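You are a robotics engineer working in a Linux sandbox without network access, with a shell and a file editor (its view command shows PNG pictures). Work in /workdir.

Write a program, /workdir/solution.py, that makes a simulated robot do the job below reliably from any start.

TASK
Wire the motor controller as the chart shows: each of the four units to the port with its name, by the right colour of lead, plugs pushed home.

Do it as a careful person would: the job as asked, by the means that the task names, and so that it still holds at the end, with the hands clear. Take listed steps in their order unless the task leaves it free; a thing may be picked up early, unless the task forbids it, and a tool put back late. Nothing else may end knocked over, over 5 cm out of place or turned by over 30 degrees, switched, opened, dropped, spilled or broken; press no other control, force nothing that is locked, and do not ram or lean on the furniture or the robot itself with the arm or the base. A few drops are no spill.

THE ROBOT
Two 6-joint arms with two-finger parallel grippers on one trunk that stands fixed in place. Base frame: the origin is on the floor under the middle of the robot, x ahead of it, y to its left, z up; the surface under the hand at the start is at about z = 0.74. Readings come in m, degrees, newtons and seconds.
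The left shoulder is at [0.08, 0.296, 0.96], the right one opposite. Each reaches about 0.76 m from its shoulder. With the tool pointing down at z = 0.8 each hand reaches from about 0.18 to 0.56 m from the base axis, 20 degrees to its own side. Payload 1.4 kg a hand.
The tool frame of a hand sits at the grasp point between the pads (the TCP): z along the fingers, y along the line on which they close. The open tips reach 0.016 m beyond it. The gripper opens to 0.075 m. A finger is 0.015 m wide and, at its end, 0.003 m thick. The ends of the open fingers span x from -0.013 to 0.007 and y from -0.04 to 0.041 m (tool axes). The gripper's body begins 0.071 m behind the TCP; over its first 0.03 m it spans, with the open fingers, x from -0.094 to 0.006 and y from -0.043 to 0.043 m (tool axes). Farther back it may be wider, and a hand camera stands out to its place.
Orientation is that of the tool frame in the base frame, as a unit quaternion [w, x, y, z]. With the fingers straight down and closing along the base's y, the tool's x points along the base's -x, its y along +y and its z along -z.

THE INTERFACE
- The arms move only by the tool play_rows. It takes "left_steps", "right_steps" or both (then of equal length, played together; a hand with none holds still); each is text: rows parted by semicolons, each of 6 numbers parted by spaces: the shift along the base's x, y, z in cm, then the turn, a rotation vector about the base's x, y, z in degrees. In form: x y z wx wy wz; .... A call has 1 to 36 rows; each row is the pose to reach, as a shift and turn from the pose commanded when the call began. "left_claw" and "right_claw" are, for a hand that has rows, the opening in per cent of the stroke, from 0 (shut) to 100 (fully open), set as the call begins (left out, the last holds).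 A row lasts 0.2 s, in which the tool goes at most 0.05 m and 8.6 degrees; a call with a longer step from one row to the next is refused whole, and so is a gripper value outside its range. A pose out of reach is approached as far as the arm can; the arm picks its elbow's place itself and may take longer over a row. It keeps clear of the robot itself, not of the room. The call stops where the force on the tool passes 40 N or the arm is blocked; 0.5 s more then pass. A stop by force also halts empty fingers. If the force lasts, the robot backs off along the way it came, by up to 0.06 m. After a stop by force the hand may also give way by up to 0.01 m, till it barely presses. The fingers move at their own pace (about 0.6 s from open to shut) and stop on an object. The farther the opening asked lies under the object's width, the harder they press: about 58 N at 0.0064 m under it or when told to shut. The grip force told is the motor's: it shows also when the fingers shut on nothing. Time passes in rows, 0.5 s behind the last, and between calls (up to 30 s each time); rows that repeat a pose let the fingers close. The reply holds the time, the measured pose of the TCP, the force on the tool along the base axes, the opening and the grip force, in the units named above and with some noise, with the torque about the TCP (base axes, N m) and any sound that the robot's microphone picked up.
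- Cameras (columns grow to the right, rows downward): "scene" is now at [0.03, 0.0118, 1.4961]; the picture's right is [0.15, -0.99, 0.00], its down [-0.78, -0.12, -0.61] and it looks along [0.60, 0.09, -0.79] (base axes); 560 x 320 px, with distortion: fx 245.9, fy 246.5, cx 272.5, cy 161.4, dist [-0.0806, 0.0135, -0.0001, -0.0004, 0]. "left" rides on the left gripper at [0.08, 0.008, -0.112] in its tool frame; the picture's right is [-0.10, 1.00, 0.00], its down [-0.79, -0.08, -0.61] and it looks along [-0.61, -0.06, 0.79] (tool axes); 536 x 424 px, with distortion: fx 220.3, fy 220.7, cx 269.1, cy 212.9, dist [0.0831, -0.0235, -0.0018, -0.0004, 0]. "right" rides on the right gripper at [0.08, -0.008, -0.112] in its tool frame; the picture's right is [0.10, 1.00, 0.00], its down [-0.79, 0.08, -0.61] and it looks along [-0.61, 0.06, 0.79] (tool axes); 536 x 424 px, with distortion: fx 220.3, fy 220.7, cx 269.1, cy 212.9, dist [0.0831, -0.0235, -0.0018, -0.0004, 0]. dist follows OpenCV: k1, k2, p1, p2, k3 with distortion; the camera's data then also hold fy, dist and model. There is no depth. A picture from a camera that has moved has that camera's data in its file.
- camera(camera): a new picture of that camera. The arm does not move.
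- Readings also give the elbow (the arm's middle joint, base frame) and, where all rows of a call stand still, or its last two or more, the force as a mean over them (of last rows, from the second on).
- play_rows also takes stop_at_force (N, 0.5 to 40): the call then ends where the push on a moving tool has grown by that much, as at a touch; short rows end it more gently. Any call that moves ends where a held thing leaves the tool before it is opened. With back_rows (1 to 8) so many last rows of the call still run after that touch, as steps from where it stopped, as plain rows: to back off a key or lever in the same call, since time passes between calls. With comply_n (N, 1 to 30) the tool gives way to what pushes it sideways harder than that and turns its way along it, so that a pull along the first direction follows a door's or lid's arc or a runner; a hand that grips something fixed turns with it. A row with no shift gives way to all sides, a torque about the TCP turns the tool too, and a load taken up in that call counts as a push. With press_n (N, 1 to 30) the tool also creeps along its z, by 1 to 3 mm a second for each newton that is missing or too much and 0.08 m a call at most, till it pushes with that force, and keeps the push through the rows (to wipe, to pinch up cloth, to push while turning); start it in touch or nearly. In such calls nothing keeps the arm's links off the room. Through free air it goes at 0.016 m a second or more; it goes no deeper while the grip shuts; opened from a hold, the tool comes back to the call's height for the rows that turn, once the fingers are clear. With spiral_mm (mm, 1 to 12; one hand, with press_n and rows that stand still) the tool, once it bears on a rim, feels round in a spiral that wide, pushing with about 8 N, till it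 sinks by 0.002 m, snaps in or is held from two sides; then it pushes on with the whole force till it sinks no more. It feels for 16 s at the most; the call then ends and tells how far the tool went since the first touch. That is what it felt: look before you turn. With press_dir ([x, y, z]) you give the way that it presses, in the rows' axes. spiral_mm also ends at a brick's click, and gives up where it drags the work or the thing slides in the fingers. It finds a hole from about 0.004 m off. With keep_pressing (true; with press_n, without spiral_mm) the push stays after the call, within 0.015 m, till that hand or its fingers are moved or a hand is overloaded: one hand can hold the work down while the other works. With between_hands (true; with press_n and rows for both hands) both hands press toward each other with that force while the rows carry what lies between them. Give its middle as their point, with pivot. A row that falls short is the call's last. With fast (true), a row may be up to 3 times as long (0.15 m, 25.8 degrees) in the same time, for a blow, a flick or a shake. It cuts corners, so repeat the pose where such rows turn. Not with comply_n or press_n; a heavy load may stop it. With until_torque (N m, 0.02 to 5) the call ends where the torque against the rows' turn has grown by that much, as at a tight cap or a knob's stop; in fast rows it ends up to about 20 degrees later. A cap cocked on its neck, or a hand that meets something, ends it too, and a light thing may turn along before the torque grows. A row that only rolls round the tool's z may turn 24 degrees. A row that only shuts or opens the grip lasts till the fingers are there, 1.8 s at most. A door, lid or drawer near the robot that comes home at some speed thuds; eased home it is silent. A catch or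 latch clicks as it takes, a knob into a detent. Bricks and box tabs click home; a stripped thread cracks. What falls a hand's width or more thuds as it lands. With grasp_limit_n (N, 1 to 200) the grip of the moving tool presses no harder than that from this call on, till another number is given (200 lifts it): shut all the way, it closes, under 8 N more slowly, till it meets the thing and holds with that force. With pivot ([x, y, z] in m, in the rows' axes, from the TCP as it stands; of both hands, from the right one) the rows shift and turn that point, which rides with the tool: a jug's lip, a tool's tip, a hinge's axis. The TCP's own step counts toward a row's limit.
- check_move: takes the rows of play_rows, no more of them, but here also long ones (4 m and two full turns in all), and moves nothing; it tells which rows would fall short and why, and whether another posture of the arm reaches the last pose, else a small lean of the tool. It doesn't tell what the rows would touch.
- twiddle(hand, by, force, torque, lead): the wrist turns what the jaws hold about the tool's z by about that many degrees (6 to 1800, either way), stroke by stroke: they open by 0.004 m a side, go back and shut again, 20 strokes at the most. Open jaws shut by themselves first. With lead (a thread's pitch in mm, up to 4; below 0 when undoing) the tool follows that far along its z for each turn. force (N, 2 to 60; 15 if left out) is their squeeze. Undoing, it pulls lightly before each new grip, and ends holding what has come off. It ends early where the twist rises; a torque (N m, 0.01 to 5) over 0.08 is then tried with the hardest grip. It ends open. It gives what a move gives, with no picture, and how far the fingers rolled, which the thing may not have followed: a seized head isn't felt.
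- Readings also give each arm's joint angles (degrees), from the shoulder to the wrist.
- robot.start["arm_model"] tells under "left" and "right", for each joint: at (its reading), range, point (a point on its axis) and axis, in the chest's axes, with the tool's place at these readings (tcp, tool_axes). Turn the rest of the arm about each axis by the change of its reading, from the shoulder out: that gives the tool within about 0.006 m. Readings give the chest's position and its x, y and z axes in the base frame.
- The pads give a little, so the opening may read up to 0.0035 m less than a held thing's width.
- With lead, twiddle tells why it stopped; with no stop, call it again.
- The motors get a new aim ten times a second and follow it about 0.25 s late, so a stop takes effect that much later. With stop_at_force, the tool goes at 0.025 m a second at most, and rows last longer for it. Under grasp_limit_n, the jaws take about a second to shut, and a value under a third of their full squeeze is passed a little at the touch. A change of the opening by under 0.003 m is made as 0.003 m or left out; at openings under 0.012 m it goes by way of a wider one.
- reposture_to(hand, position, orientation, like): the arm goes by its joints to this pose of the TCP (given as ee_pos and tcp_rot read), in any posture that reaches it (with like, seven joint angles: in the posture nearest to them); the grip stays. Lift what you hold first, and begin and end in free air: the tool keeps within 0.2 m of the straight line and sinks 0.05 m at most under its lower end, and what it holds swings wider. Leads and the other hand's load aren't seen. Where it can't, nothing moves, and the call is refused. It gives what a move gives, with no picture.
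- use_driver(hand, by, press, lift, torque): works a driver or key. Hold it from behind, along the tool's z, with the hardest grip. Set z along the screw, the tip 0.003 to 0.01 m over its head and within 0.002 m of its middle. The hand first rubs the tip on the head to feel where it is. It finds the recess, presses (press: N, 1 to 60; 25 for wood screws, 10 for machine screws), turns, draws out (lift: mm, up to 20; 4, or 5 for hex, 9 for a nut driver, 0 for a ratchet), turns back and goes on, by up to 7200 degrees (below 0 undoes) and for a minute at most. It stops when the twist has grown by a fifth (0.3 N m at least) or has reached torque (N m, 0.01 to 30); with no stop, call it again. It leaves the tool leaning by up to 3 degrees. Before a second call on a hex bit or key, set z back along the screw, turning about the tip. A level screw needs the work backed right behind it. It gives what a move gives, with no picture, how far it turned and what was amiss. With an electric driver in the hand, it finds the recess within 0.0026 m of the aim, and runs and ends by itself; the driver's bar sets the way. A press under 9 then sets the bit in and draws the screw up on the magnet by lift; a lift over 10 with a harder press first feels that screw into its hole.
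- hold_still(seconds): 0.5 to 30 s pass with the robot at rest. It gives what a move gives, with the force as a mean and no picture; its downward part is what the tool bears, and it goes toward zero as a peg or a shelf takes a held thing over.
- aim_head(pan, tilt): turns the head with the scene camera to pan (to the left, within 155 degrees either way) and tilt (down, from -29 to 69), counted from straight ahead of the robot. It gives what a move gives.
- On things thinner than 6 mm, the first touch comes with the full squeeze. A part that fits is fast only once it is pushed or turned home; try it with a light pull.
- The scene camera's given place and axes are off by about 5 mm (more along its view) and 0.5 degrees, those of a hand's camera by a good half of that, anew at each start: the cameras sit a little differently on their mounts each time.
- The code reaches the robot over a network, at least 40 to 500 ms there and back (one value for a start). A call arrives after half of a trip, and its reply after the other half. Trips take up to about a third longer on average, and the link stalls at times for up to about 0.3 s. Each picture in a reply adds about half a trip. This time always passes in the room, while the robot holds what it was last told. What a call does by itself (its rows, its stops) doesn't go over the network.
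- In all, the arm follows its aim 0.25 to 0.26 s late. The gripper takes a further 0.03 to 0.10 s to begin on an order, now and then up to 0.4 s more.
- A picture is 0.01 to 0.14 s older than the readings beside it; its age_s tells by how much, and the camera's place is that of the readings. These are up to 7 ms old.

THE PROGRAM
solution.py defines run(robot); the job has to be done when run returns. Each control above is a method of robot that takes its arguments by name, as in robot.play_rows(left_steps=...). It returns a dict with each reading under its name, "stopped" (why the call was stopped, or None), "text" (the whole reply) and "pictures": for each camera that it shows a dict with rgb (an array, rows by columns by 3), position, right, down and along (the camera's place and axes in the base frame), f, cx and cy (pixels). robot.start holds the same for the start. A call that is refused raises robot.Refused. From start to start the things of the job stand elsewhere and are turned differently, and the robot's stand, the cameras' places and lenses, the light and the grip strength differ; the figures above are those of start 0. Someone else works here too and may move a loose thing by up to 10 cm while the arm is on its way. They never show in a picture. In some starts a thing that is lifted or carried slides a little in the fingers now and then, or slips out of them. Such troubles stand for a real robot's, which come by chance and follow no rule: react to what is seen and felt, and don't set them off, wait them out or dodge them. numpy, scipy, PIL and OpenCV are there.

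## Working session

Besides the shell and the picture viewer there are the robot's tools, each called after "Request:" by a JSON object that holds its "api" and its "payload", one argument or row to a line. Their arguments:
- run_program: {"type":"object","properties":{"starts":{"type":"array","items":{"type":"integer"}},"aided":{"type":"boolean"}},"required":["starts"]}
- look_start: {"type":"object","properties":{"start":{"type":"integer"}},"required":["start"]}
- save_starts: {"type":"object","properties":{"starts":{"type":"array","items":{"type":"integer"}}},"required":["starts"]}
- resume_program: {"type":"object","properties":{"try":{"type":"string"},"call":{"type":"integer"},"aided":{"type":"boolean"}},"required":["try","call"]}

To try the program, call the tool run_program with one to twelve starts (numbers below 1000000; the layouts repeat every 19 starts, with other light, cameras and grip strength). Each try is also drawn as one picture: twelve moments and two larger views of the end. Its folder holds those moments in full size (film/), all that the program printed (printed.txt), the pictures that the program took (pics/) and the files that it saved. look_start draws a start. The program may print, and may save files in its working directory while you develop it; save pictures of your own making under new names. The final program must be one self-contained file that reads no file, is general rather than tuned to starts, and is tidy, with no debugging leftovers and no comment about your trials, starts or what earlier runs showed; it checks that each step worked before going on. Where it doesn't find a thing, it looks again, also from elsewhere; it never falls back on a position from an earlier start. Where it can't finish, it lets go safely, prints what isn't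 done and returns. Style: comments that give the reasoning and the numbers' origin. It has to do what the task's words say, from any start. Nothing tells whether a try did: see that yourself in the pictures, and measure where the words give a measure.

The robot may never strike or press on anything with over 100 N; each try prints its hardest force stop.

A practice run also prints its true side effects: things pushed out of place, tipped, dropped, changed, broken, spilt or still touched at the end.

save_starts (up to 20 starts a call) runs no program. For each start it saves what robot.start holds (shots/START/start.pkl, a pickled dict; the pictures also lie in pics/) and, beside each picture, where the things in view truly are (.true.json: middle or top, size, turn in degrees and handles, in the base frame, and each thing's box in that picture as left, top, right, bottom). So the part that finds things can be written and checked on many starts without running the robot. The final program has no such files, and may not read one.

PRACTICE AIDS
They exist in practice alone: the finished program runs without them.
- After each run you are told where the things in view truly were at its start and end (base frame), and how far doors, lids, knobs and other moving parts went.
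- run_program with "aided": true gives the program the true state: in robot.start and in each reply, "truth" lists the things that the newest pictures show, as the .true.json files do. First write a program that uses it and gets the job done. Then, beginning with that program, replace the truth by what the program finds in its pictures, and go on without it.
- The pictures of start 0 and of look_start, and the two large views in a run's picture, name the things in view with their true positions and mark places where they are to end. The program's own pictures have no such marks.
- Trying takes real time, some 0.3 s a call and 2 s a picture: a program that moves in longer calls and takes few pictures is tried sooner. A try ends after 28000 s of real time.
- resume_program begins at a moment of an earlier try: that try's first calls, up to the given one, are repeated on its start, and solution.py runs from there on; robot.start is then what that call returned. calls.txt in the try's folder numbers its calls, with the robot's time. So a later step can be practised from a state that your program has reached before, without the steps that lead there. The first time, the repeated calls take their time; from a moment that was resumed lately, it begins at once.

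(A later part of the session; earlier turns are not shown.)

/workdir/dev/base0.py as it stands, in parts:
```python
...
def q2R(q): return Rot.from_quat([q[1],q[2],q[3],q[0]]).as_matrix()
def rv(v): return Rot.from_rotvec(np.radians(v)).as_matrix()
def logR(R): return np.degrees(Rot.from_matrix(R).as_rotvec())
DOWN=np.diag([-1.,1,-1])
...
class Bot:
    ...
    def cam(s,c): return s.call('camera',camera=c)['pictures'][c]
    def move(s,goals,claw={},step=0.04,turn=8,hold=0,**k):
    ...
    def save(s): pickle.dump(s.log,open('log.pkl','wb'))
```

Request:
{"api": "run_program", "payload": {
  "starts": [0],
  "aided": true
}}

```text
start 0: the program ran to its end; ended at 19 s after 19 calls; force stops 0; side effects: none; picture: runs/003_start0/film.png
truly, at the start (base frame, m): yellow lead middle [0.403, 0.141, 0.743]; yellow plug middle [0.409, 0.405, 0.747], turned 171.0 degrees; yellow plug middle [0.397, -0.124, 0.747], turned 7.0 degrees; red lead middle [0.354, -0.012, 0.743]; red plug middle [0.3, 0.245, 0.747], turned 30.0 degrees; red plug middle [0.38, -0.275, 0.747], turned 176.0 degrees; blue lead middle [0.332, 0.069, 0.744]; blue plug middle [0.328, 0.33, 0.747], turned 14.0 degrees; blue plug middle [0.355, -0.186, 0.747], turned -161.0 degrees; green lead middle [0.451, -0.026, 0.743]; green plug middle [0.437, 0.238, 0.747], turned 13.0 degrees; green plug middle [0.483, -0.286, 0.747], turned 96.0 degrees
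truly, at the end (base frame, m): yellow lead middle [0.403, 0.141, 0.743]; yellow plug middle [0.409, 0.405, 0.747], turned 171.0 degrees; yellow plug middle [0.397, -0.124, 0.747], turned 7.0 degrees; red lead middle [0.354, -0.012, 0.743]; red plug middle [0.3, 0.245, 0.747], turned 30.0 degrees; red plug middle [0.38, -0.275, 0.747], turned 176.0 degrees; blue lead middle [0.332, 0.069, 0.744]; blue plug middle [0.328, 0.33, 0.747], turned 14.0 degrees; blue plug middle [0.355, -0.186, 0.747], turned -161.0 degrees; green lead middle [0.451, -0.026, 0.743]; green plug middle [0.437, 0.238, 0.747], turned 13.0 degrees; green plug middle [0.483, -0.286, 0.747], turned 96.0 degrees
r mm [-44.3  14.1  10.9] deg [ 0.2 -0.3  0.1] F [0.4, -0.2, -2.4] w 0.0 39.0 q [-8.6, 10.6, 0.0, 121.0, 48.0, 90.1, -8.6] None
t 18.0 right goal [ 0.4   -0.275  0.85 ] err mm [-62.1   0.   17.3] deg [ 0.1 -0.3 -0.3] F [0.7, 0.0, -1.9] w 0.0146 0.0 q [4.4, 16.0, 0.0, 112.7, 51.0, 89.9, 4.6] None
{'stopped': None, 'text': 'left hand would fall short: row 4 (row 4: the arm is stretched; short by 0.082 m and 0.0 degrees; no clear posture reaches the last pose from here)', 'left hand would fall short': 'row 4 (row 4: the arm is stretched; short by 0.082 m and 0.0 degrees; no clear posture reaches the last pose from here)', 'truth': [{'name': 'yellow lead', 'centre': [0.403, 0.141, 0.743], 'corners': [[0.398, -0.101, 0.747], [0.398, -0.101, 0.747], [0.408, 0.383, 0.747], [0.408, 0.383, 0.747]], 'top_z': 0.747}, {'name': 'yellow plug', 'centre': [0.409, 0.405, 0.747], 'size': [0.014, 0.014, 0.05], 'yaw': 171.0, 'tilt': 90, 'foot_top_z': [0.74, 0.755]}, {'name': 'yellow plug', 'centre': [0.397, -0.124, 0.747], 'size': [0.014, 0.014, 0.05], 'yaw': 7.0, 'tilt': 90, 'foot_top_z': [0.74, 0.755]}, {'name':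 'red lead', 'centre': [0.354, -0.012, 0.743], 'corners': [[0.378, -0.253, 0.747], [0.378, -0.253, 0.747], [0.308, 0.224, 0.747], [0.308, 0.224, 0.747]], 'top_z': 0.747}, {'name': 'red plug', 'centre': [0.3, 0.245, 0.747], 'size': [0.014, 0.014, 0.05], 'yaw': 30.0, 'tilt': 90, 'foot_top_z': [0.74, 0.755]}, {'name': 'red plug', 'centre': [0.38, -0.275, 0.747], 'size': [0.014, 0.014, 0.05], 'yaw': 176.0, 'tilt': 90, 'foot_top_z': [0.74, 0.755]}, {'name': 'blue lead', 'centre': [0.332, 0.069, 0.744], 'corners': [[0.346, -0.165, 0.747], [0.346, -0.165, 0.747], [0.331, 0.307, 0.747], [0.331, 0.307, 0.747]], 'top_z': 0.747}, {'name': 'blue plug', 'centre': [0.328, 0.33, 0.747], 'size': [0.014, 0.014, 0.05], 'yaw': 14.0, 'tilt': 90, 'foot_top_z': [0.74, 0.755]}, {'name': 'blue plug', 'centre': [0.355, -0.186, 0.747], 'size': [0.014, 0.014, 0.05], 'yaw': -161.0, 'tilt': 90, 'foot_top_z': [0.74, 0.755]}, {'name': 'green lead', 'centre': [0.451, -0.026, 0.743], 'corners': [[0.477, -0.264, 0.747], [0.477, -0.264, 0.747], [0.439, 0.215, 0.747], [0.439, 0.215, 0.747]], 'top_z': 0.747}, {'name': 'green plug', 'centre': [0.437, 0.238, 0.747], 'size': [0.014, 0.014, 0.05], 'yaw': 13.0, 'tilt': 90, 'foot_top_z': [0.74, 0.755]}, {'name': 'green plug', 'centre': [0.483, -0.286, 0.747], 'size': [0.014, 0.014, 0.05], 'yaw': 96.0, 'tilt': 90, 'foot_top_z': [0.74, 0.754]}], 'pictures': {}}
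```

```bash
cd /workdir; ls -R runs/003_start0 | head -60; cut -c1-260 runs/003_start0/printed.txt; cut -c1-200 runs/003_start0/calls.txt | head -8
```

```text
runs/003_start0:
calls.txt
film
film.png
log.pkl
pics
printed.txt
solution.py

runs/003_start0/film:
00_0s.png
01_0s.png
02_3s.png
03_3s.png
04_3s.png
05_9s.png
06_9s.png
07_14s.png
08_14s.png
09_14s.png
10_19s.png
11_19s.png

runs/003_start0/pics:
000_left.json
000_left.png
000_right.json
000_right.png
000_scene.json
000_scene.png
002_scene.json
002_scene.png
004_left.json
004_left.png
005_right.json
005_right.png
008_left.json
008_left.png
009_right.json
009_right.png
011_left.json
011_left.png
012_right.json
012_right.png
016_left.json
016_left.png
017_right.json
017_right.png
019_left.json
019_left.png
020_right.json
020_right.png
['Refused', 'start']
t 3.1 left goal [0.25 0.52 1.  ] err mm [-0.1  0.2 -0.1] deg [ 0.4 -0.1  0.2] F [-3.6, -3.9, -2.7] w 0.0751 0.2 q [-48.0, 13.6, 0.0, 84.8, 81.3, 90.1, -7.8] None
t 3.1 right goal [ 0.25 -0.52  1.  ] err mm [1.6 0.7 1.3] deg [-0.2 -0.2  0. ] F [-2.6, 3.8, -2.6] w 0.0751 0.1 q [-47.7, 13.7, 0.0, 84.2, 81.8, 90.0, -7.7] None
time: 3.1
left_ee_pos: [0.2499, 0.5202, 0.9999]
left_tcp_rot: [0.002, -0.344, 0.939, 0.003]
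left_ft_force: [-3.6, -3.9, -2.7]
left_moment: [0.06, 0.0, 0.06]
left_grip_width: 0.0751
left_grasp_force: 0.2
left_joint angles: [-48.0, 13.6, 0.0, 84.8, 81.3, 90.1, -7.8]
left_elbow: [0.1149, 0.3611, 1.2168]
right_ee_pos: [0.2516, -0.5193, 1.0013]
right_tcp_rot: [0.002, 0.342, 0.94, -0.001]
right_ft_force: [-2.6, 3.8, -2.6]
right_moment: [-0.01, -0.04, -0.05]
right_grip_width: 0.0751
right_grasp_force: 0.1
right_joint angles: [-47.7, 13.7, 0.0, 84.2, 81.8, 90.0, -7.7]
right_elbow: [0.116, -0.3609, 1.2161]
left joints allow a turn about the tool's z of: [110.0, -130.0]
right joints allow a turn about the tool's z of: [130.0, -110.0]
chest position: [0.0001, 0.0001, 0.9601]
chest axes: [[1.0, 0.0, 0.0], [0.0, 1.0, 0.0], [0.0, 0.0, 1.0]]
head pan, tilt: [8.8, 52.4] ['stopped', 'text', 'time', 'left_ee_pos', 'left_tcp_rot', 'left_ft_force', 'left_moment', 'left_grip_width', 'left_grasp_force', 'left_joint angles', 'left_elbow', 'right_ee_pos', 'right_tcp_rot', 'right_ft_force', 'right_moment', 
taken dict_keys(['stopped', 'text', 'taken', 'truth', 'pictures'])
t 6.5 left goal [0.45 0.25 0.93] err mm [ 1.9  0.4 -1.2] deg [-0.1 -0.2  0. ] F [0.3, 0.3, 1.1] w 0.0751 0.0 q [6.5, 38.9, 0.0, 64.0, 76.9, 89.9, 6.5] None
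t 6.5 right goal [ 0.45 -0.18  0.93] err mm [-0.7 -0.6  0.6] deg [ 0.2 -0.2  0. ] F [2.7, 0.3, 2.3] w 0.0751 0.1 q [15.4, 42.0, 0.0, 58.4, 79.3, 89.9, 15.3] None
t 8.5 left goal [0.55 0.22 0.9 ] err mm [-42.2  14.   10. ] deg [-0.2 -1.  -0.1] F [8.6, 1.1, 0.7] w 0.0751 0.0 q [7.6, 58.5, 0.0, 33.0, 87.4, 90.0, 7.5] None
t 8.5 right goal [ 0.55 -0.18  0.9 ] err mm [-60.4  -0.6  17.9] deg [ 0.2 -0.3 -0.3] F [-1.4, 0.3, 0.2] w 0.0751 0.1 q [14.1, 56.5, 0.0, 35.2, 88.0, 89.9, 14.4] None
t 11.3 left goal [0.52 0.05 0.86] err mm [-34.4   6.7   8.7] deg [-1.9 -3.6 -0.5] F [-5.6, 2.7, -0.3] w 0.0751 0.0 q [27.4, 69.1, 0.0, 21.5, 85.3, 89.9, 27.0] None
t 11.3 right goal [ 0.38  -0.275  0.85 ] err mm [-62.3  -0.8  19.1] deg [ 0.1  0.1 -0.3] F [3.7, 0.5, -0.2] w 0.0751 0.2 q [4.5, 12.1, 0.0, 117.2, 50.8, 89.9, 4.8] None
t 14.4 left goal [0.33 0.33 0.85] err mm [-44.2  14.8  11.9] deg [0.5 0.  0.5] F [3.9, 0.4, -0.6] w 0.0751 0.0 q [-9.3, 6.8, 0.0, 125.3, 47.8, 90.4, -8.8] None
t 15.6 left goal [0.35  0.33  0.785] err mm [-46.7  13.9  13.2] deg [ 0.5 -0.3 -0.1] F [-4.0, 0.5, 1.4] w 0.0751 0.1 q [-8.5, 18.6, 0.0, 128.0, 33.0, 90.4, -8.6] None
t 15.6 right goal [ 0.4   -0.275  0.785] err mm [-62.8   0.2  18.9] deg [ 0.1 -0.1 -0.2] F [-3.4, -0.4, 0.7] w 0.0751 0.0 q [4.5, 23.5, 0.0, 119.1, 37.4, 89.9, 4.7] None
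t 18.0 left goal [0.35 0.33 0.85] err mm [-44.3  14.1  10.9] deg [ 0.2 -0.3  0.1] F [0.4, -0.2, -2.4] w 0.0 39.0 q [-8.6, 10.6, 0.0, 121.0, 48.0, 90.1, -8.6] None
t 18.0 right goal [ 0.4   -0.275  0.85 ] err mm [-62.1   0.   17.3] deg [ 0.1 -0.3 -0.3] F [0.7, 0.0, -1.9] w 0.0146 0.0 q [4.4, 16.0, 0.0, 112.7, 51.0, 89.9, 4.6] None
{'stopped': None, 'text': 'left hand would fall short: row 4 (row 4: the arm is stretched; short by 0.082 m and 0.0 degrees; no clear posture reaches the last pose from here)', 'left hand would fall short': 'row 4 (row 4: the arm is stretched; short by 0.082 m
1 3.1 s play_rows
2 3.3 s camera
3 6.5 s play_rows
4 6.8 s camera
5 7.1 s camera
6 8.5 s play_rows
7 8.7 s camera
8 9.1 s camera
```

View /workdir/runs/003_start0/film.png

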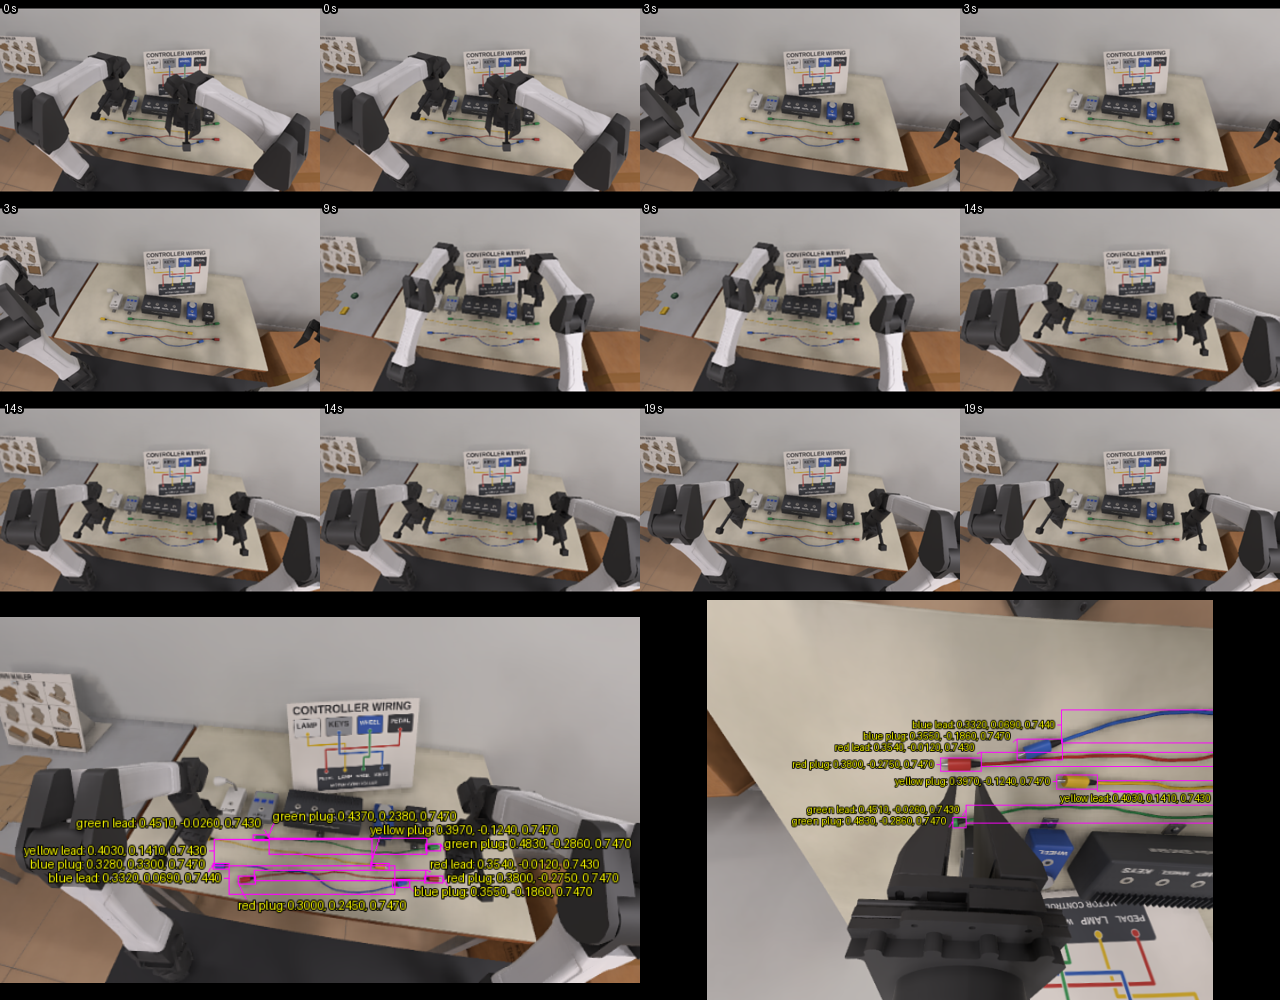

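```bash
cd /workdir; cat > dev/mont.py <<'E'
import sys,cv2,numpy as np
# mont.py out cols scale files...   (file may be name:x0,y0,x1,y1)
out,cols,sc=sys.argv[1],int(sys.argv[2]),float(sys.argv[3])
ims=[]
for f in sys.argv[4:]:
    c=None
    if ':' in f: f,c=f.split(':'); c=list(map(int,c.split(',')))
    im=cv2.imread(f)
    if c: im=im[c[1]:c[3],c[0]:c[2]]
    im=cv2.resize(im,None,fx=sc,fy=sc,interpolation=cv2.INTER_CUBIC if sc>1 else cv2.INTER_AREA)
    cv2.putText(im,f.split('/')[-1][:-4],(3,12),0,0.4,(0,255,255),1)
    ims.append(im)
H=max(i.shape[0] for i in ims);W=max(i.shape[1] for i in ims)
rows=-(-len(ims)//cols)
o=np.zeros((rows*H,cols*W,3),np.uint8)
for k,i in enumerate(ims): o[k//cols*H:k//cols*H+i.shape[0],k%cols*W:k%cols*W+i.shape[1]]=i
cv2.imwrite(out,o)
E
P=runs/003_start0/pics; python3 dev/mont.py tmp/a.png 3 1 $P/004_left.png $P/009_right.png $P/011_left.png $P/016_left.png $P/017_right.png $P/019_left.png
```

```text
(no output)
```

View /workdir/tmp/a.png

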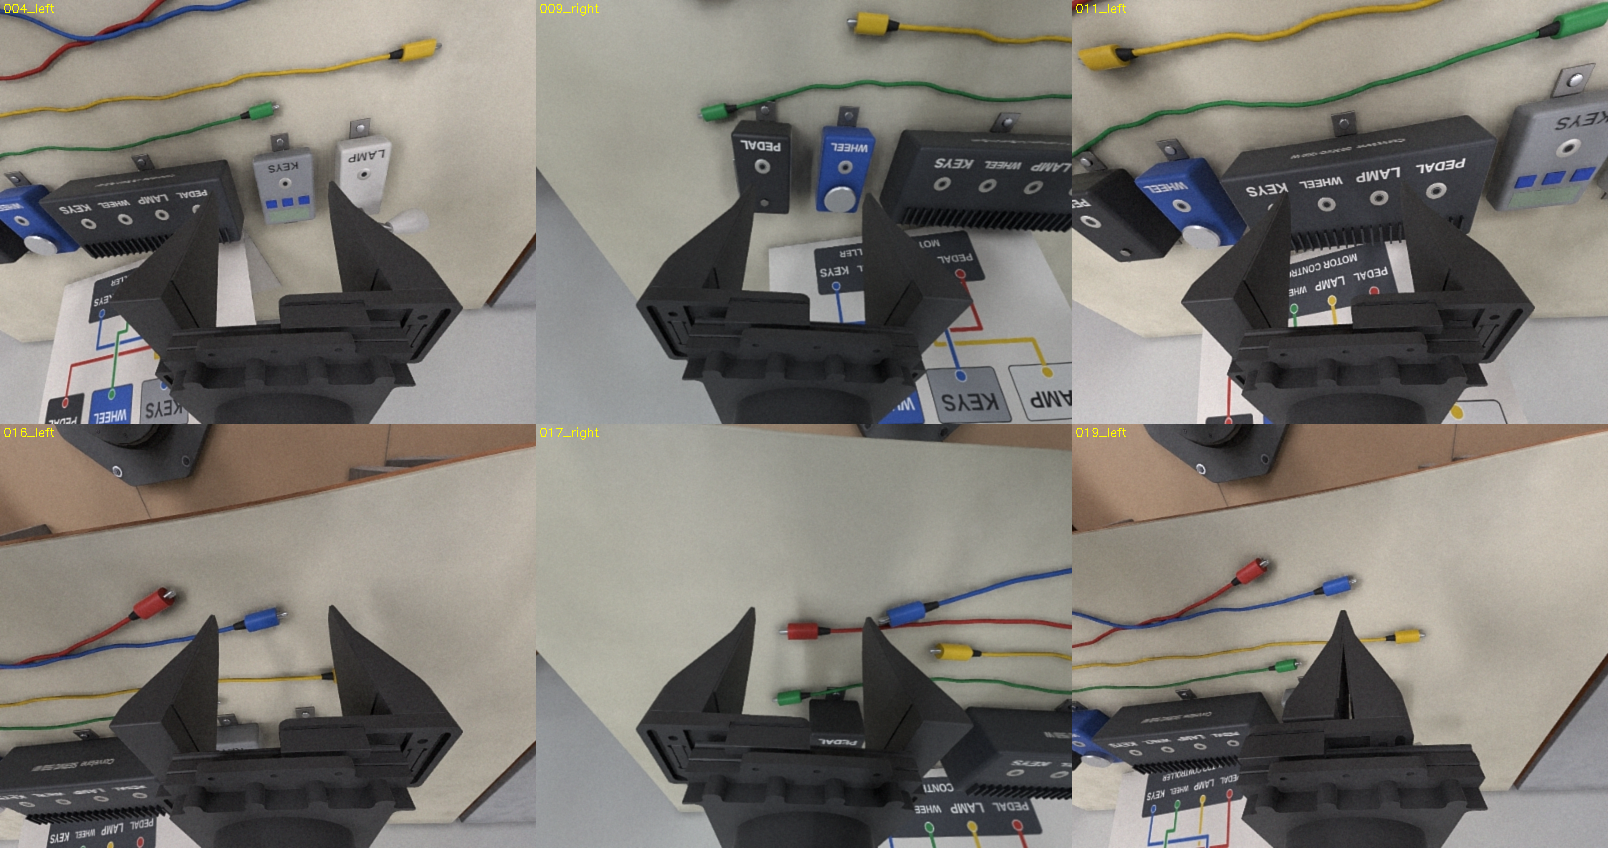

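```bash
cd /workdir; P=runs/003_start0/pics; python3 dev/mont.py tmp/a.png 3 5 $P/016_left.png:110,145,210,215 $P/016_left.png:200,160,300,230 $P/017_right.png:220,170,320,240 $P/011_left.png:290,160,390,230 $P/011_left.png:436,110,536,180 $P/009_right.png:280,0,380,70
```

```text
(no output)
```

View /workdir/tmp/a.png

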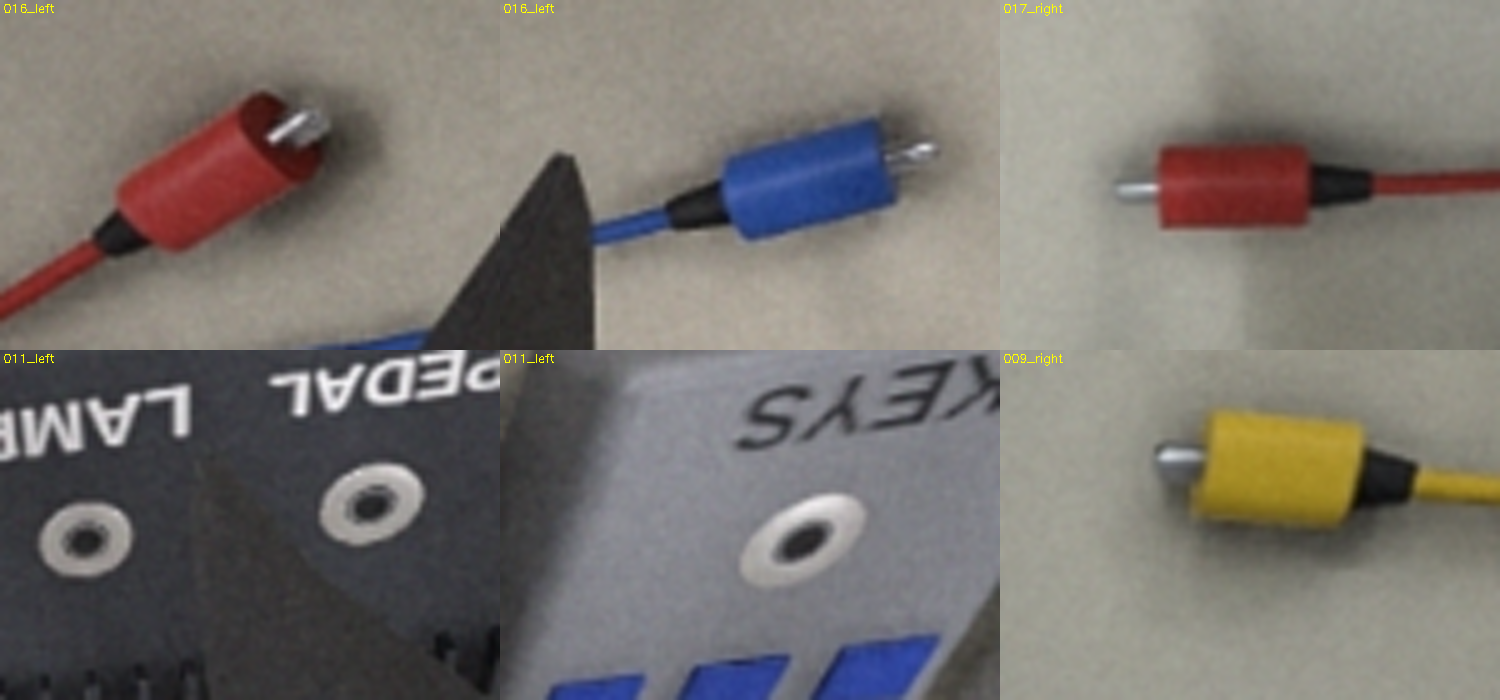

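```bash
cd /workdir; cat >> dev/base0.py <<'E'
SIDE={'left':1,'right':-1}
def ik(h,p,R):
    s=SIDE[h]; w=p-0.1666*R[:,2]-0.0440*R[:,0]-[0.06,0.3*s,0.96]
    az=np.arctan2(w[1],w[0]); d=np.array([np.cos(az),np.sin(az),0]); n=np.array([-d[1],d[0],0])
    tz=R[:,2]; pitch=np.arctan2(tz@d,tz[2])%(2*np.pi); out=np.arcsin(np.clip(tz@n,-1,1))
    r=w@d-0.02-0.074*np.sin(pitch); z=w[2]-0.074*np.cos(pitch)
    L1,L2=0.264,0.2522; c=(r*r+z*z-L1*L1-L2*L2)/(2*L1*L2)
    if abs(c)>1: return None
    e=np.arccos(c); j2=np.arctan2(r,z)-np.arctan2(L2*np.sin(e),L1+L2*np.cos(e)); j3=e+np.radians(13.76)
    x0=d*np.cos(pitch)-np.array([0,0,1])*np.sin(pitch)
    roll=np.arctan2(np.cross(x0,R[:,0])@tz,x0@R[:,0])
    return np.degrees([-s*az,j2,j3,pitch-j2-j3,np.pi/2+s*out,-s*roll])
LO=np.array([-148,-88,20,-88,2,-118]);HI=np.array([173,118,175,88,178,118])
def margin(h,p,R):
    q=ik(h,p,R)
    return -99 if q is None else min((q-LO).min(),(HI-q).min())
def ori(yaw,tilt):
    "tilt>0: fingers lean toward heading yaw (camera low, behind)"
    return rv([0,0,yaw])@rv([0,-tilt,0])@DOWN
def path_ok(h,a,b,m=2):
    d=logR(b[1]@a[1].T)
    return min(margin(h,a[0]+(b[0]-a[0])*t,rv(d*t)@a[1]) for t in np.linspace(0.1,1,10))>m
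E
cat > tmp/t.py <<'E'
import sys; sys.path.insert(0,'dev')
from base0 import *
L=pickle.load(open('runs/003_start0/log.pkl','rb'))
for n,k,r in L[:7]:
    if 'left_ee_pos' in r:
        for h in SIDE: print(ik(h,np.array(r[h+'_ee_pos']),q2R(r[h+'_tcp_rot'])).round(1),r[h+'_joint angles'])
print('pick margins, left arm; pin azimuth 30..150; tool heading = pin+180, tilt -35')
for x in (0.27,0.35,0.42,0.5):
    for y in (0.0,0.1,0.2,0.3,0.45):
        print(x,y,[int(margin('left',np.array([x,y,0.755]),ori(a+180,-35))) for a in range(0,360,20)])
print('insert')
for y in (0.35,0.28,0.2,0.1,0,-0.1,-0.2):
    print(y,[int(margin('left',np.array([0.56,y,0.82]),ori(a,55))) for a in range(-80,81,10)])
E
python3 tmp/t.py
```

```text
[12.6  8.2 95.6 76.  90.4 12.1] [12.5, 8.3, 0.0, 95.7, 75.9, 90.4, 12.2]
[45.1 19.3 81.8 78.8 90.3 44.9] [45.2, 19.2, 0.0, 81.9, 78.6, 90.3, 45.0]
[-47.9  13.5  84.8  81.4  90.2  -7.7] [-48.0, 13.6, 0.0, 84.8, 81.3, 90.1, -7.8]
[-47.7  13.8  84.2  81.8  90.   -7.7] [-47.7, 13.7, 0.0, 84.2, 81.8, 90.0, -7.7]
[ 6.5 38.8 64.  76.9 89.9  6.5] [6.5, 38.9, 0.0, 64.0, 76.9, 89.9, 6.5]
[15.3 42.  58.4 79.4 89.8 15.3] [15.4, 42.0, 0.0, 58.4, 79.3, 89.9, 15.3]
[ 7.6 58.6 32.8 87.5 89.9  7.5] [7.6, 58.5, 0.0, 33.0, 87.4, 90.0, 7.5]
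[14.1 56.5 35.1 88.  89.9 14.4] [14.1, 56.5, 0.0, 35.2, 88.0, 89.9, 14.4]
pick margins, left arm; pin azimuth 30..150; tool heading = pin+180, tilt -35
0.27 0.0 [10, 35, 39, 20, 4, -9, -99, -99, -2, 12, 29, 46, 23, -2, -29, -55, -42, -16]
0.27 0.1 [2, 28, 50, 41, 28, 19, 13, 12, 15, 22, 33, 47, 43, 19, -7, -37, -56, -26]
0.27 0.2 [-15, 12, 27, 41, 47, 36, 29, 24, 24, 26, 32, 41, 47, 34, 19, -1, -34, -51]
0.27 0.3 [-62, -20, 5, 20, 33, 46, 42, 34, 29, 28, 29, 34, 42, 46, 33, 20, 5, -20]
0.27 0.45 [-4, -36, -54, -21, 8, 31, 46, 45, 33, 24, 20, 19, 21, 28, 38, 51, 39, 23]
0.35 0.0 [-4, 21, 41, 17, -99, -99, -99, -99, -99, -99, 7, 31, 30, 5, -20, -45, -54, -30]
0.35 0.1 [-16, 10, 35, 41, 23, 9, -1, -8, -6, 2, 15, 31, 47, 24, -1, -28, -54, -42]
0.35 0.2 [-34, -5, 21, 44, 43, 28, 17, 10, 8, 10, 16, 27, 41, 46, 23, -3, -31, -60]
0.35 0.3 [-62, -32, -2, 24, 47, 44, 30, 20, 14, 12, 14, 20, 30, 44, 47, 24, -2, -32]
0.35 0.45 [-24, -51, -44, -16, 10, 35, 46, 29, 16, 7, 2, 3, 9, 19, 33, 51, 29, 3]
0.42 0.0 [-14, 10, 35, 7, -99, -99, -99, -99, -99, -99, -99, 6, 35, 11, -14, -38, -61, -39]
0.42 0.1 [-26, 0, 25, 38, 15, -99, -99, -99, -99, -99, -99, 13, 36, 27, 1, -23, -48, -51]
0.42 0.2 [-42, -16, 10, 35, 37, 18, 1, -99, -99, -99, -5, 10, 28, 45, 21, -4, -30, -56]
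0.42 0.3 [-62, -35, -9, 17, 41, 35, 17, 3, -8, -15, -8, 3, 17, 35, 41, 17, -9, -35]
0.42 0.45 [-33, -58, -40, -14, 11, 36, 32, 12, -9, -99, -99, -99, -99, 7, 27, 42, 18, -7]
0.5 0.0 [-23, 1, 26, -99, -99, -99, -99, -99, -99, -99, -99, -99, -99, 15, -9, -33, -55, -46]
0.5 0.1 [-34, -9, 15, 30, -99, -99, -99, -99, -99, -99, -99, -99, 8, 29, 4, -20, -44, -56]
0.5 0.2 [-47, -23, 2, 27, 25, -99, -99, -99, -99, -99, -99, -99, 1, 33, 20, -4, -29, -53]
0.5 0.3 [-62, -38, -13, 12, 36, 18, -99, -99, -99, -99, -99, -99, -99, 18, 36, 12, -13, -38]
0.5 0.45 [-40, -60, -37, -13, 12, 37, 6, -99, -99, -99, -99, -99, -99, -99, 11, 34, 9, -16]
insert
0.35 [4, 30, 34, 38, 45, 52, 60, 57, 55, 55, 57, 60, 54, 46, 39, 35, 33]
0.28 [26, 34, 37, 43, 51, 59, 57, 55, 55, 56, 58, 55, 47, 40, 35, 33, 15]
0.2 [33, 37, 43, 50, 59, 60, 58, 57, 58, 61, 56, 48, 41, 36, 33, 14, -99]
0.1 [37, 43, 51, 59, 68, 66, 65, 67, 65, 56, 48, 41, 36, 32, -99, -99, -99]
0 [43, 51, 59, 69, 72, 72, 71, 67, 57, 49, 42, 29, -99, -99, -99, -99, -99]
-0.1 [28, 40, 47, 51, 52, 51, 48, 42, 32, 11, -99, -99, -99, -99, -99, -99, -99]
-0.2 [-99, -99, -99, -99, -99, -99, -99, -99, -99, -99, -99, -99, -99, -99, -99, -99, -99]
```

```bash
cd /workdir; cat dev/base0.py > solution.py; cat >> solution.py <<'E'
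def run(robot):
    b=Bot(robot); A=np.array
    def both(x,y,z,yaw,tilt,**k):
        g={h:(A([x,y*s,z]),ori(yaw*s,tilt)) for h,s in SIDE.items()}
        if not all(path_ok(h,b.cmd[h],g[h]) for h in g): print('skip',x,y,z,yaw,tilt); return
        b.move(g,hold=1,**k); b.cam('left'); b.cam('right')
    try:
        both(.25,.52,1.0,40,10); b.cam('scene')
        both(.38,.30,.93,-20,10)
        both(.42,.16,.92,0,0)
        both(.48,.16,.88,0,0)
        both(.45,.12,.87,-30,-15)
        both(.40,.2,.87,-90,-35)
        both(.35,.3,.85,-90,-35)
        both(.40,.3,.85,-60,-20)
        both(.42,.3,.85,-40,15)
        both(.42,.2,.87,20,20)
        both(.42,.2,.87,0,55)
        both(.44,.15,.86,-20,55)
        both(.54,.15,.88,-20,55)
        both(.54,.2,.85,0,55,claw={'left':19,'right':19})
        both(.54,.15,.88,0,20,claw={'left':0,'right':0})
    finally: b.save()
E
```

```text
(no output)
```

Request:
{"api": "run_program", "payload": {
  "starts": [0,2,8],
  "aided": true
}}

```text
start 0: the program ran to its end; ended at 37 s after 40 calls; force stops 0; side effects: none; picture: runs/004_start0/film.png
truly, at the start (base frame, m): yellow lead middle [0.403, 0.141, 0.743]; yellow plug middle [0.409, 0.405, 0.747], turned 171.0 degrees; yellow plug middle [0.397, -0.124, 0.747], turned 7.0 degrees; red lead middle [0.354, -0.012, 0.743]; red plug middle [0.3, 0.245, 0.747], turned 30.0 degrees; red plug middle [0.38, -0.275, 0.747], turned 176.0 degrees; blue lead middle [0.332, 0.069, 0.744]; blue plug middle [0.328, 0.33, 0.747], turned 14.0 degrees; blue plug middle [0.355, -0.186, 0.747], turned -161.0 degrees; green lead middle [0.451, -0.026, 0.743]; green plug middle [0.437, 0.238, 0.747], turned 13.0 degrees; green plug middle [0.483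, -0.286, 0.747], turned 96.0 degrees
truly, at the end (base frame, m): yellow lead middle [0.403, 0.141, 0.743]; yellow plug middle [0.397, -0.124, 0.747], turned 7.0 degrees; red lead middle [0.354, -0.012, 0.743]; red plug middle [0.3, 0.245, 0.747], turned 30.0 degrees; red plug middle [0.38, -0.275, 0.747], turned 176.0 degrees; blue lead middle [0.332, 0.069, 0.744]; blue plug middle [0.328, 0.33, 0.747], turned 14.0 degrees; blue plug middle [0.355, -0.186, 0.747], turned -161.0 degrees; green lead middle [0.451, -0.026, 0.743]; green plug middle [0.437, 0.238, 0.747], turned 13.0 degrees; green plug middle [0.483, -0.286, 0.747], turned 96.0 degrees; wiring chart middle [0.759, -0.009, 0.873], turned -76.0 degrees
 0.0 q [12.3, 38.7, 0.0, 89.1, 65.6, 105.0, -46.1] None
t 17.8 right goal [ 0.4  -0.3   0.85] err mm [1.4 0.2 0.2] deg [-0.  -0.2  0.1] F [-4.8, -1.9, 1.1] w 0.0751 0.1 q [12.4, 38.9, 0.0, 88.7, 66.0, 104.8, -45.9] None
t 20.6 left goal [0.42 0.3  0.85] err mm [-0.7  1.5 -1.2] deg [ 0.4  0.1 -0.1] F [6.0, 0.8, -0.7] w 0.0751 0.0 q [-0.1, 21.8, 0.0, 108.2, 38.5, 80.8, -39.2] None
t 20.6 right goal [ 0.42 -0.3   0.85] err mm [-0.8 -0.8 -0.4] deg [-0.1  0.2  0.1] F [4.9, -1.0, -0.7] w 0.0751 0.0 q [-0.1, 21.8, 0.0, 108.0, 38.8, 80.6, -39.2] None
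t 23.7 left goal [0.42 0.2  0.87] err mm [ 1.1 -1.1 -0.3] deg [-0.1 -0.2 -0. ] F [-4.6, 2.4, -0.6] w 0.0751 0.1 q [17.1, 19.5, 0.0, 106.9, 37.2, 101.9, 35.3] None
t 23.7 right goal [ 0.42 -0.2   0.87] err mm [0.5 0.4 0.3] deg [ 0.3 -0.2  0.2] F [-4.0, -1.6, 0.4] w 0.0751 0.0 q [16.9, 19.3, 0.0, 107.0, 37.2, 101.6, 35.0] None
t 26.5 left goal [0.42 0.2  0.87] err mm [-1.  -0.1 -1.8] deg [-0.1  0.2  0.2] F [3.8, -1.5, -1.3] w 0.0751 0.0 q [21.9, 2.5, 0.0, 146.4, -21.5, 107.8, 13.3] None
t 26.5 right goal [ 0.42 -0.2   0.87] err mm [-1.   0.3 -0.6] deg [ 0.2  0.6 -0. ] F [4.8, 1.0, -1.0] w 0.0751 0.1 q [21.8, 2.2, 0.0, 146.1, -20.6, 107.5, 13.2] None
t 28.7 left goal [0.44 0.15 0.86] err mm [-1.4  1.  -2.4] deg [0.  0.1 0.5] F [-4.7, 2.8, 1.5] w 0.0751 0.1 q [22.2, 10.3, 0.0, 141.5, -26.6, 92.3, 1.6] None
t 28.7 right goal [ 0.44 -0.15  0.86] err mm [-0.6 -0.5 -0.1] deg [ 0.3  0.1 -0.5] F [-1.3, -2.1, -1.7] w 0.0751 0.1 q [22.1, 10.0, 0.0, 141.3, -26.3, 91.8, 1.7] None
t 30.9 left goal [0.54 0.15 0.88] err mm [0.8 0.4 0.1] deg [-0.2 -0.3  0.5] F [-4.8, -0.1, 1.1] w 0.0751 0.1 q [16.7, 23.9, 0.0, 115.9, -15.3, 87.6, -1.6] None
t 30.9 right goal [ 0.54 -0.15  0.88] err mm [-0.4  0.9  0.2] deg [ 0.4 -0.1 -0.3] F [-5.3, -0.4, -0.4] w 0.0751 0.1 q [16.7, 23.8, 0.0, 115.9, -14.8, 87.4, -1.4] None
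t 33.1 left goal [0.54 0.2  0.85] err mm [ 0.1 -0.1 -1.5] deg [ 0.4  0.1 -0.2] F [0.4, -0.1, 3.0] w 0.0146 0.0 q [15.2, 26.7, 0.0, 120.1, -20.7, 102.4, 8.5] None
t 33.1 right goal [ 0.54 -0.2   0.85] err mm [0.2 0.5 0.8] deg [-0.2 -0.1  0.4] F [1.0, 1.1, 0.6] w 0.0146 0.1 q [15.2, 26.4, 0.0, 120.1, -20.6, 102.2, 8.4] None
t 35.7 left goal [0.54 0.15 0.88] err mm [1.8 1.3 1.1] deg [ 0.1 -0.7 -0.1] F [-3.3, 0.3, -0.6] w 0.0 44.9 q [17.8, 46.3, 0.0, 62.1, 51.9, 96.3, 16.6] None
t 35.7 right goal [ 0.54 -0.15  0.88] err mm [ 0.  -1.1  0.8] deg [-0.2 -0.5  0.2] F [3.1, -0.1, 0.3] w 0.0 44.6 q [17.9, 46.1, 0.0, 62.5, 51.8, 96.2, 16.6] None

start 2: the program ran to its end; ended at 49 s after 40 calls; force stops 0; side effects: none; picture: runs/004_start2/film.png
truly, at the start (base frame, m): yellow lead middle [0.408, -0.102, 0.743]; yellow plug middle [0.396, 0.162, 0.747], turned 174.0 degrees; yellow plug middle [0.42, -0.367, 0.747], turned 11.0 degrees; red lead middle [0.314, -0.152, 0.743]; red plug middle [0.296, 0.112, 0.747], turned 176.0 degrees; red plug middle [0.333, -0.416, 0.747], turned 12.0 degrees; blue lead middle [0.354, -0.022, 0.743]; blue plug middle [0.347, 0.242, 0.747], turned 10.0 degrees; blue plug middle [0.363, -0.287, 0.747], turned 174.0 degrees; green lead middle [0.428, 0.007, 0.743]; green plug middle [0.415, 0.272, 0.747], turned 11.0 degrees; green plug middle [0.441, -0.257, 0.747], turned 11.0 degrees
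truly, at the end (base frame, m): yellow lead middle [0.408, -0.102, 0.743]; yellow plug middle [0.396, 0.162, 0.747], turned 174.0 degrees; yellow plug middle [0.42, -0.367, 0.747], turned 11.0 degrees; red lead middle [0.314, -0.152, 0.743]; red plug middle [0.296, 0.112, 0.747], turned 176.0 degrees; blue lead middle [0.354, -0.022, 0.743]; blue plug middle [0.347, 0.242, 0.747], turned 10.0 degrees; blue plug middle [0.363, -0.287, 0.747], turned 174.0 degrees; green lead middle [0.428, 0.007, 0.743]; green plug middle [0.415, 0.272, 0.747], turned 11.0 degrees; green plug middle [0.441, -0.257, 0.747], turned 11.0 degrees; wiring chart middle [0.783, -0.036, 0.873], turned -94.0 degrees
 q [12.3, 38.5, 0.0, 89.4, 65.6, 105.0, -46.3] None
t 22.6 right goal [ 0.4  -0.3   0.85] err mm [-0.4 -2.3  1. ] deg [-0.1 -0.3  0.5] F [-1.0, -0.2, -0.9] w 0.0751 0.1 q [12.2, 38.1, 0.0, 89.9, 65.3, 105.1, -46.5] None
t 26.4 left goal [0.42 0.3  0.85] err mm [-1.3  2.1 -1.4] deg [ 0.5  0.2 -0.1] F [4.8, -0.1, -0.4] w 0.0751 0.0 q [-0.2, 21.8, 0.0, 108.3, 38.5, 80.9, -39.3] None
t 26.4 right goal [ 0.42 -0.3   0.85] err mm [-2.2 -0.9 -0.6] deg [-0.6  0.3  0.5] F [1.6, 0.4, -0.7] w 0.0751 0.1 q [0.1, 21.7, 0.0, 108.2, 38.9, 81.0, -39.5] None
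t 30.5 left goal [0.42 0.2  0.87] err mm [ 1.8 -1.5 -0.6] deg [-0.  -0.3 -0.3] F [-4.2, 2.1, -0.4] w 0.0751 0.0 q [17.1, 19.5, 0.0, 106.9, 36.9, 101.9, 35.1] None
t 30.5 right goal [ 0.42 -0.2   0.87] err mm [0.3 0.2 0.7] deg [ 0.3 -0.3  0.4] F [-4.4, -2.9, 0.2] w 0.0751 0.0 q [16.9, 19.1, 0.0, 107.2, 37.1, 101.6, 34.9] None
t 34.3 left goal [0.42 0.2  0.87] err mm [ 0.1  0.  -1.8] deg [-0.6  0.4  0.1] F [5.3, -0.6, -0.9] w 0.0751 0.1 q [21.7, 2.6, 0.0, 146.2, -21.4, 107.4, 13.5] None
t 34.3 right goal [ 0.42 -0.2   0.87] err mm [-0.5  0.6 -1.7] deg [ 0.   0.6 -0.3] F [3.4, 1.3, -1.8] w 0.0751 0.0 q [22.0, 2.6, 0.0, 145.9, -20.8, 107.9, 13.4] None
t 37.5 left goal [0.44 0.15 0.86] err mm [-1.2  0.7  0.2] deg [0.2 0.1 0.6] F [-3.2, 1.5, 0.8] w 0.0751 0.2 q [22.4, 9.8, 0.0, 141.2, -25.8, 92.5, 1.7] None
t 37.5 right goal [ 0.44 -0.15  0.86] err mm [ 0.5 -0.4  0.9] deg [-0.  -0.  -0.5] F [-3.5, -2.0, 0.8] w 0.0751 0.1 q [22.2, 10.0, 0.0, 141.0, -26.0, 92.2, 1.6] None
t 40.6 left goal [0.54 0.15 0.88] err mm [0.7 2.3 2.5] deg [-0.1 -0.4  0.5] F [-5.3, 1.0, -0.3] w 0.0751 0.1 q [16.4, 23.5, 0.0, 115.9, -14.7, 87.5, -1.8] None
t 40.6 right goal [ 0.54 -0.15  0.88] err mm [-0.8 -0.1  2.2] deg [ 0.1 -0.4 -0.4] F [-5.1, -1.2, 0.3] w 0.0751 0.1 q [16.8, 23.4, 0.0, 116.1, -14.9, 87.7, -1.6] None
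t 43.9 left goal [0.54 0.2  0.85] err mm [2.5 2.  1.1] deg [ 0.3 -0.1 -0.5] F [0.1, -0.6, 2.9] w 0.0146 0.0 q [14.7, 26.6, 0.0, 119.7, -20.5, 101.7, 8.1] None
t 43.9 right goal [ 0.54 -0.2   0.85] err mm [-1.2  2.   1.1] deg [-0.3  0.1  0.8] F [-3.7, -0.8, 1.6] w 0.0146 0.0 q [15.3, 26.1, 0.0, 120.3, -20.4, 102.0, 8.3] None
t 47.6 left goal [0.54 0.15 0.88] err mm [ 1.2  0.3 -0.6] deg [ 0.5 -0.3 -0.3] F [-3.5, 1.5, -0.8] w 0.0 40.3 q [18.0, 46.9, 0.0, 61.4, 52.4, 96.5, 16.6] None
t 47.6 right goal [ 0.54 -0.15  0.88] err mm [0.6 0.3 1.8] deg [-0.1 -0.4  0.1] F [-9.0, -3.6, -1.4] w 0.0 41.1 q [18.0, 46.5, 0.0, 61.6, 52.5, 96.2, 16.8] None

start 8: the program ran to its end; ended at 32 s after 40 calls; force stops 0; side effects: none; picture: runs/004_start8/film.png
truly, at the start (base frame, m): yellow lead middle [0.399, -0.007, 0.743]; yellow plug middle [0.398, 0.258, 0.747], turned 172.0 degrees; yellow plug middle [0.4, -0.272, 0.747], turned 8.0 degrees; red lead middle [0.307, -0.066, 0.743]; red plug middle [0.283, 0.197, 0.747], turned 177.0 degrees; red plug middle [0.334, -0.33, 0.747], turned 14.0 degrees; blue lead middle [0.34, 0.112, 0.743]; blue plug middle [0.319, 0.376, 0.747], turned 13.0 degrees; blue plug middle [0.363, -0.151, 0.747], turned 177.0 degrees; green lead middle [0.428, 0.089, 0.743]; green plug middle [0.424, 0.353, 0.747], turned 9.0 degrees; green plug middle [0.432, -0.176, 0.747], turned 9.0 degrees
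truly, at the end (base frame, m): yellow lead middle [0.399, -0.007, 0.743]; yellow plug middle [0.398, 0.258, 0.747], turned 172.0 degrees; yellow plug middle [0.4, -0.272, 0.747], turned 8.0 degrees; red lead middle [0.307, -0.066, 0.743]; red plug middle [0.283, 0.197, 0.747], turned 177.0 degrees; red plug middle [0.334, -0.33, 0.747], turned 14.0 degrees; blue lead middle [0.34, 0.112, 0.743]; blue plug middle [0.319, 0.376, 0.747], turned 13.0 degrees; blue plug middle [0.363, -0.151, 0.747], turned 177.0 degrees; green lead middle [0.428, 0.089, 0.743]; green plug middle [0.424, 0.353, 0.747], turned 9.0 degrees; green plug middle [0.432, -0.176, 0.747], turned 9.0 degrees; wiring chart middle [0.757, -0.066, 0.873], turned -73.0 degrees
3, 38.7, 0.0, 88.9, 65.8, 104.8, -46.2] None
t 15.9 right goal [ 0.4  -0.3   0.85] err mm [ 0.  -1.5 -0.4] deg [-0.1 -0.4  0.4] F [-5.4, -1.8, -0.3] w 0.0751 0.1 q [12.2, 38.3, 0.0, 89.8, 65.2, 104.9, -46.3] None
t 18.4 left goal [0.42 0.3  0.85] err mm [-1.3  0.1 -0.2] deg [ 0.7  0.2 -0.1] F [3.9, 0.5, -0.1] w 0.0751 0.1 q [0.2, 21.7, 0.0, 108.1, 38.7, 81.1, -39.1] None
t 18.4 right goal [ 0.42 -0.3   0.85] err mm [-1.  -1.2 -1.1] deg [-0.6  0.2  0.3] F [3.7, -0.7, -1.5] w 0.0751 0.1 q [0.0, 22.0, 0.0, 108.0, 38.9, 81.0, -39.4] None
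t 21.3 left goal [0.42 0.2  0.87] err mm [ 0.8 -2.2  0.5] deg [-0.2 -0.1 -0.3] F [-4.5, 1.9, -0.5] w 0.0751 0.1 q [17.2, 19.5, 0.0, 106.7, 37.5, 101.8, 35.2] None
t 21.3 right goal [ 0.42 -0.2   0.87] err mm [1.6 0.6 0.5] deg [ 0.3 -0.2  0.4] F [-3.8, -1.1, -0.1] w 0.0751 0.1 q [16.9, 19.4, 0.0, 106.7, 37.3, 101.6, 34.8] None
t 23.8 left goal [0.42 0.2  0.87] err mm [-0.9  0.2 -1.5] deg [-0.2  0.7  0.2] F [3.6, -0.7, -1.0] w 0.0751 0.0 q [21.8, 2.4, 0.0, 146.0, -20.7, 107.6, 13.4] None
t 23.8 right goal [ 0.42 -0.2   0.87] err mm [-0.2  0.5 -0.5] deg [ 0.2  0.5 -0. ] F [2.3, 0.7, -1.2] w 0.0751 0.1 q [21.8, 2.3, 0.0, 145.9, -20.7, 107.5, 13.2] None
t 25.7 left goal [0.44 0.15 0.86] err mm [-1.2  0.1 -0.3] deg [-0.3  0.3  0.2] F [-3.4, 1.5, 0.6] w 0.0751 0.1 q [22.2, 10.0, 0.0, 141.1, -25.9, 91.8, 1.7] None
t 25.7 right goal [ 0.44 -0.15  0.86] err mm [-2.1  0.2 -0.1] deg [-0.1  0.2 -0.3] F [-2.7, -0.5, 1.9] w 0.0751 0.1 q [22.3, 9.8, 0.0, 141.3, -25.9, 92.0, 1.5] None
t 27.5 left goal [0.54 0.15 0.88] err mm [ 2.1 -2.2 -1.1] deg [-0.3 -0.4  0.3] F [-4.8, 0.5, 1.3] w 0.0751 0.2 q [16.8, 24.4, 0.0, 115.4, -15.2, 87.4, -1.5] None
t 27.5 right goal [ 0.54 -0.15  0.88] err mm [2.8 2.5 0.4] deg [ 0.2 -0.4 -0.1] F [-4.5, -2.6, 1.3] w 0.0751 0.0 q [16.8, 24.4, 0.0, 115.2, -14.9, 87.5, -1.7] None
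t 29.5 left goal [0.54 0.2  0.85] err mm [-1.2 -0.6  0.6] deg [ 0.   0.2 -0.5] F [-0.9, 0.0, 2.8] w 0.0145 0.1 q [15.2, 26.1, 0.0, 120.3, -20.3, 102.0, 8.5] None
t 29.5 right goal [ 0.54 -0.2   0.85] err mm [ 3.1  2.3 -0.4] deg [-0.2 -0.   0.6] F [-1.0, 1.1, 2.1] w 0.0139 0.0 q [15.3, 27.0, 0.0, 119.4, -20.5, 102.1, 8.4] None
t 31.8 left goal [0.54 0.15 0.88] err mm [ 2.  -0.4  1.5] deg [ 0.1 -0.3  0. ] F [-9.9, 2.8, -1.1] w 0.0 35.1 q [17.9, 47.0, 0.0, 60.6, 53.0, 96.2, 16.9] None
t 31.8 right goal [ 0.54 -0.15  0.88] err mm [ 1.  -1.3  0.8] deg [-0.3 -0.3  0.3] F [-5.9, -1.3, -0.3] w 0.0 39.1 q [17.8, 46.7, 0.0, 61.4, 52.6, 96.2, 16.4] None
```

```bash
cd /workdir; P=runs/004_start0/pics; python3 dev/mont.py tmp/a.png 4 0.75 $(ls $P/*_left.png | tail -12)
```

```text
(no output)
```

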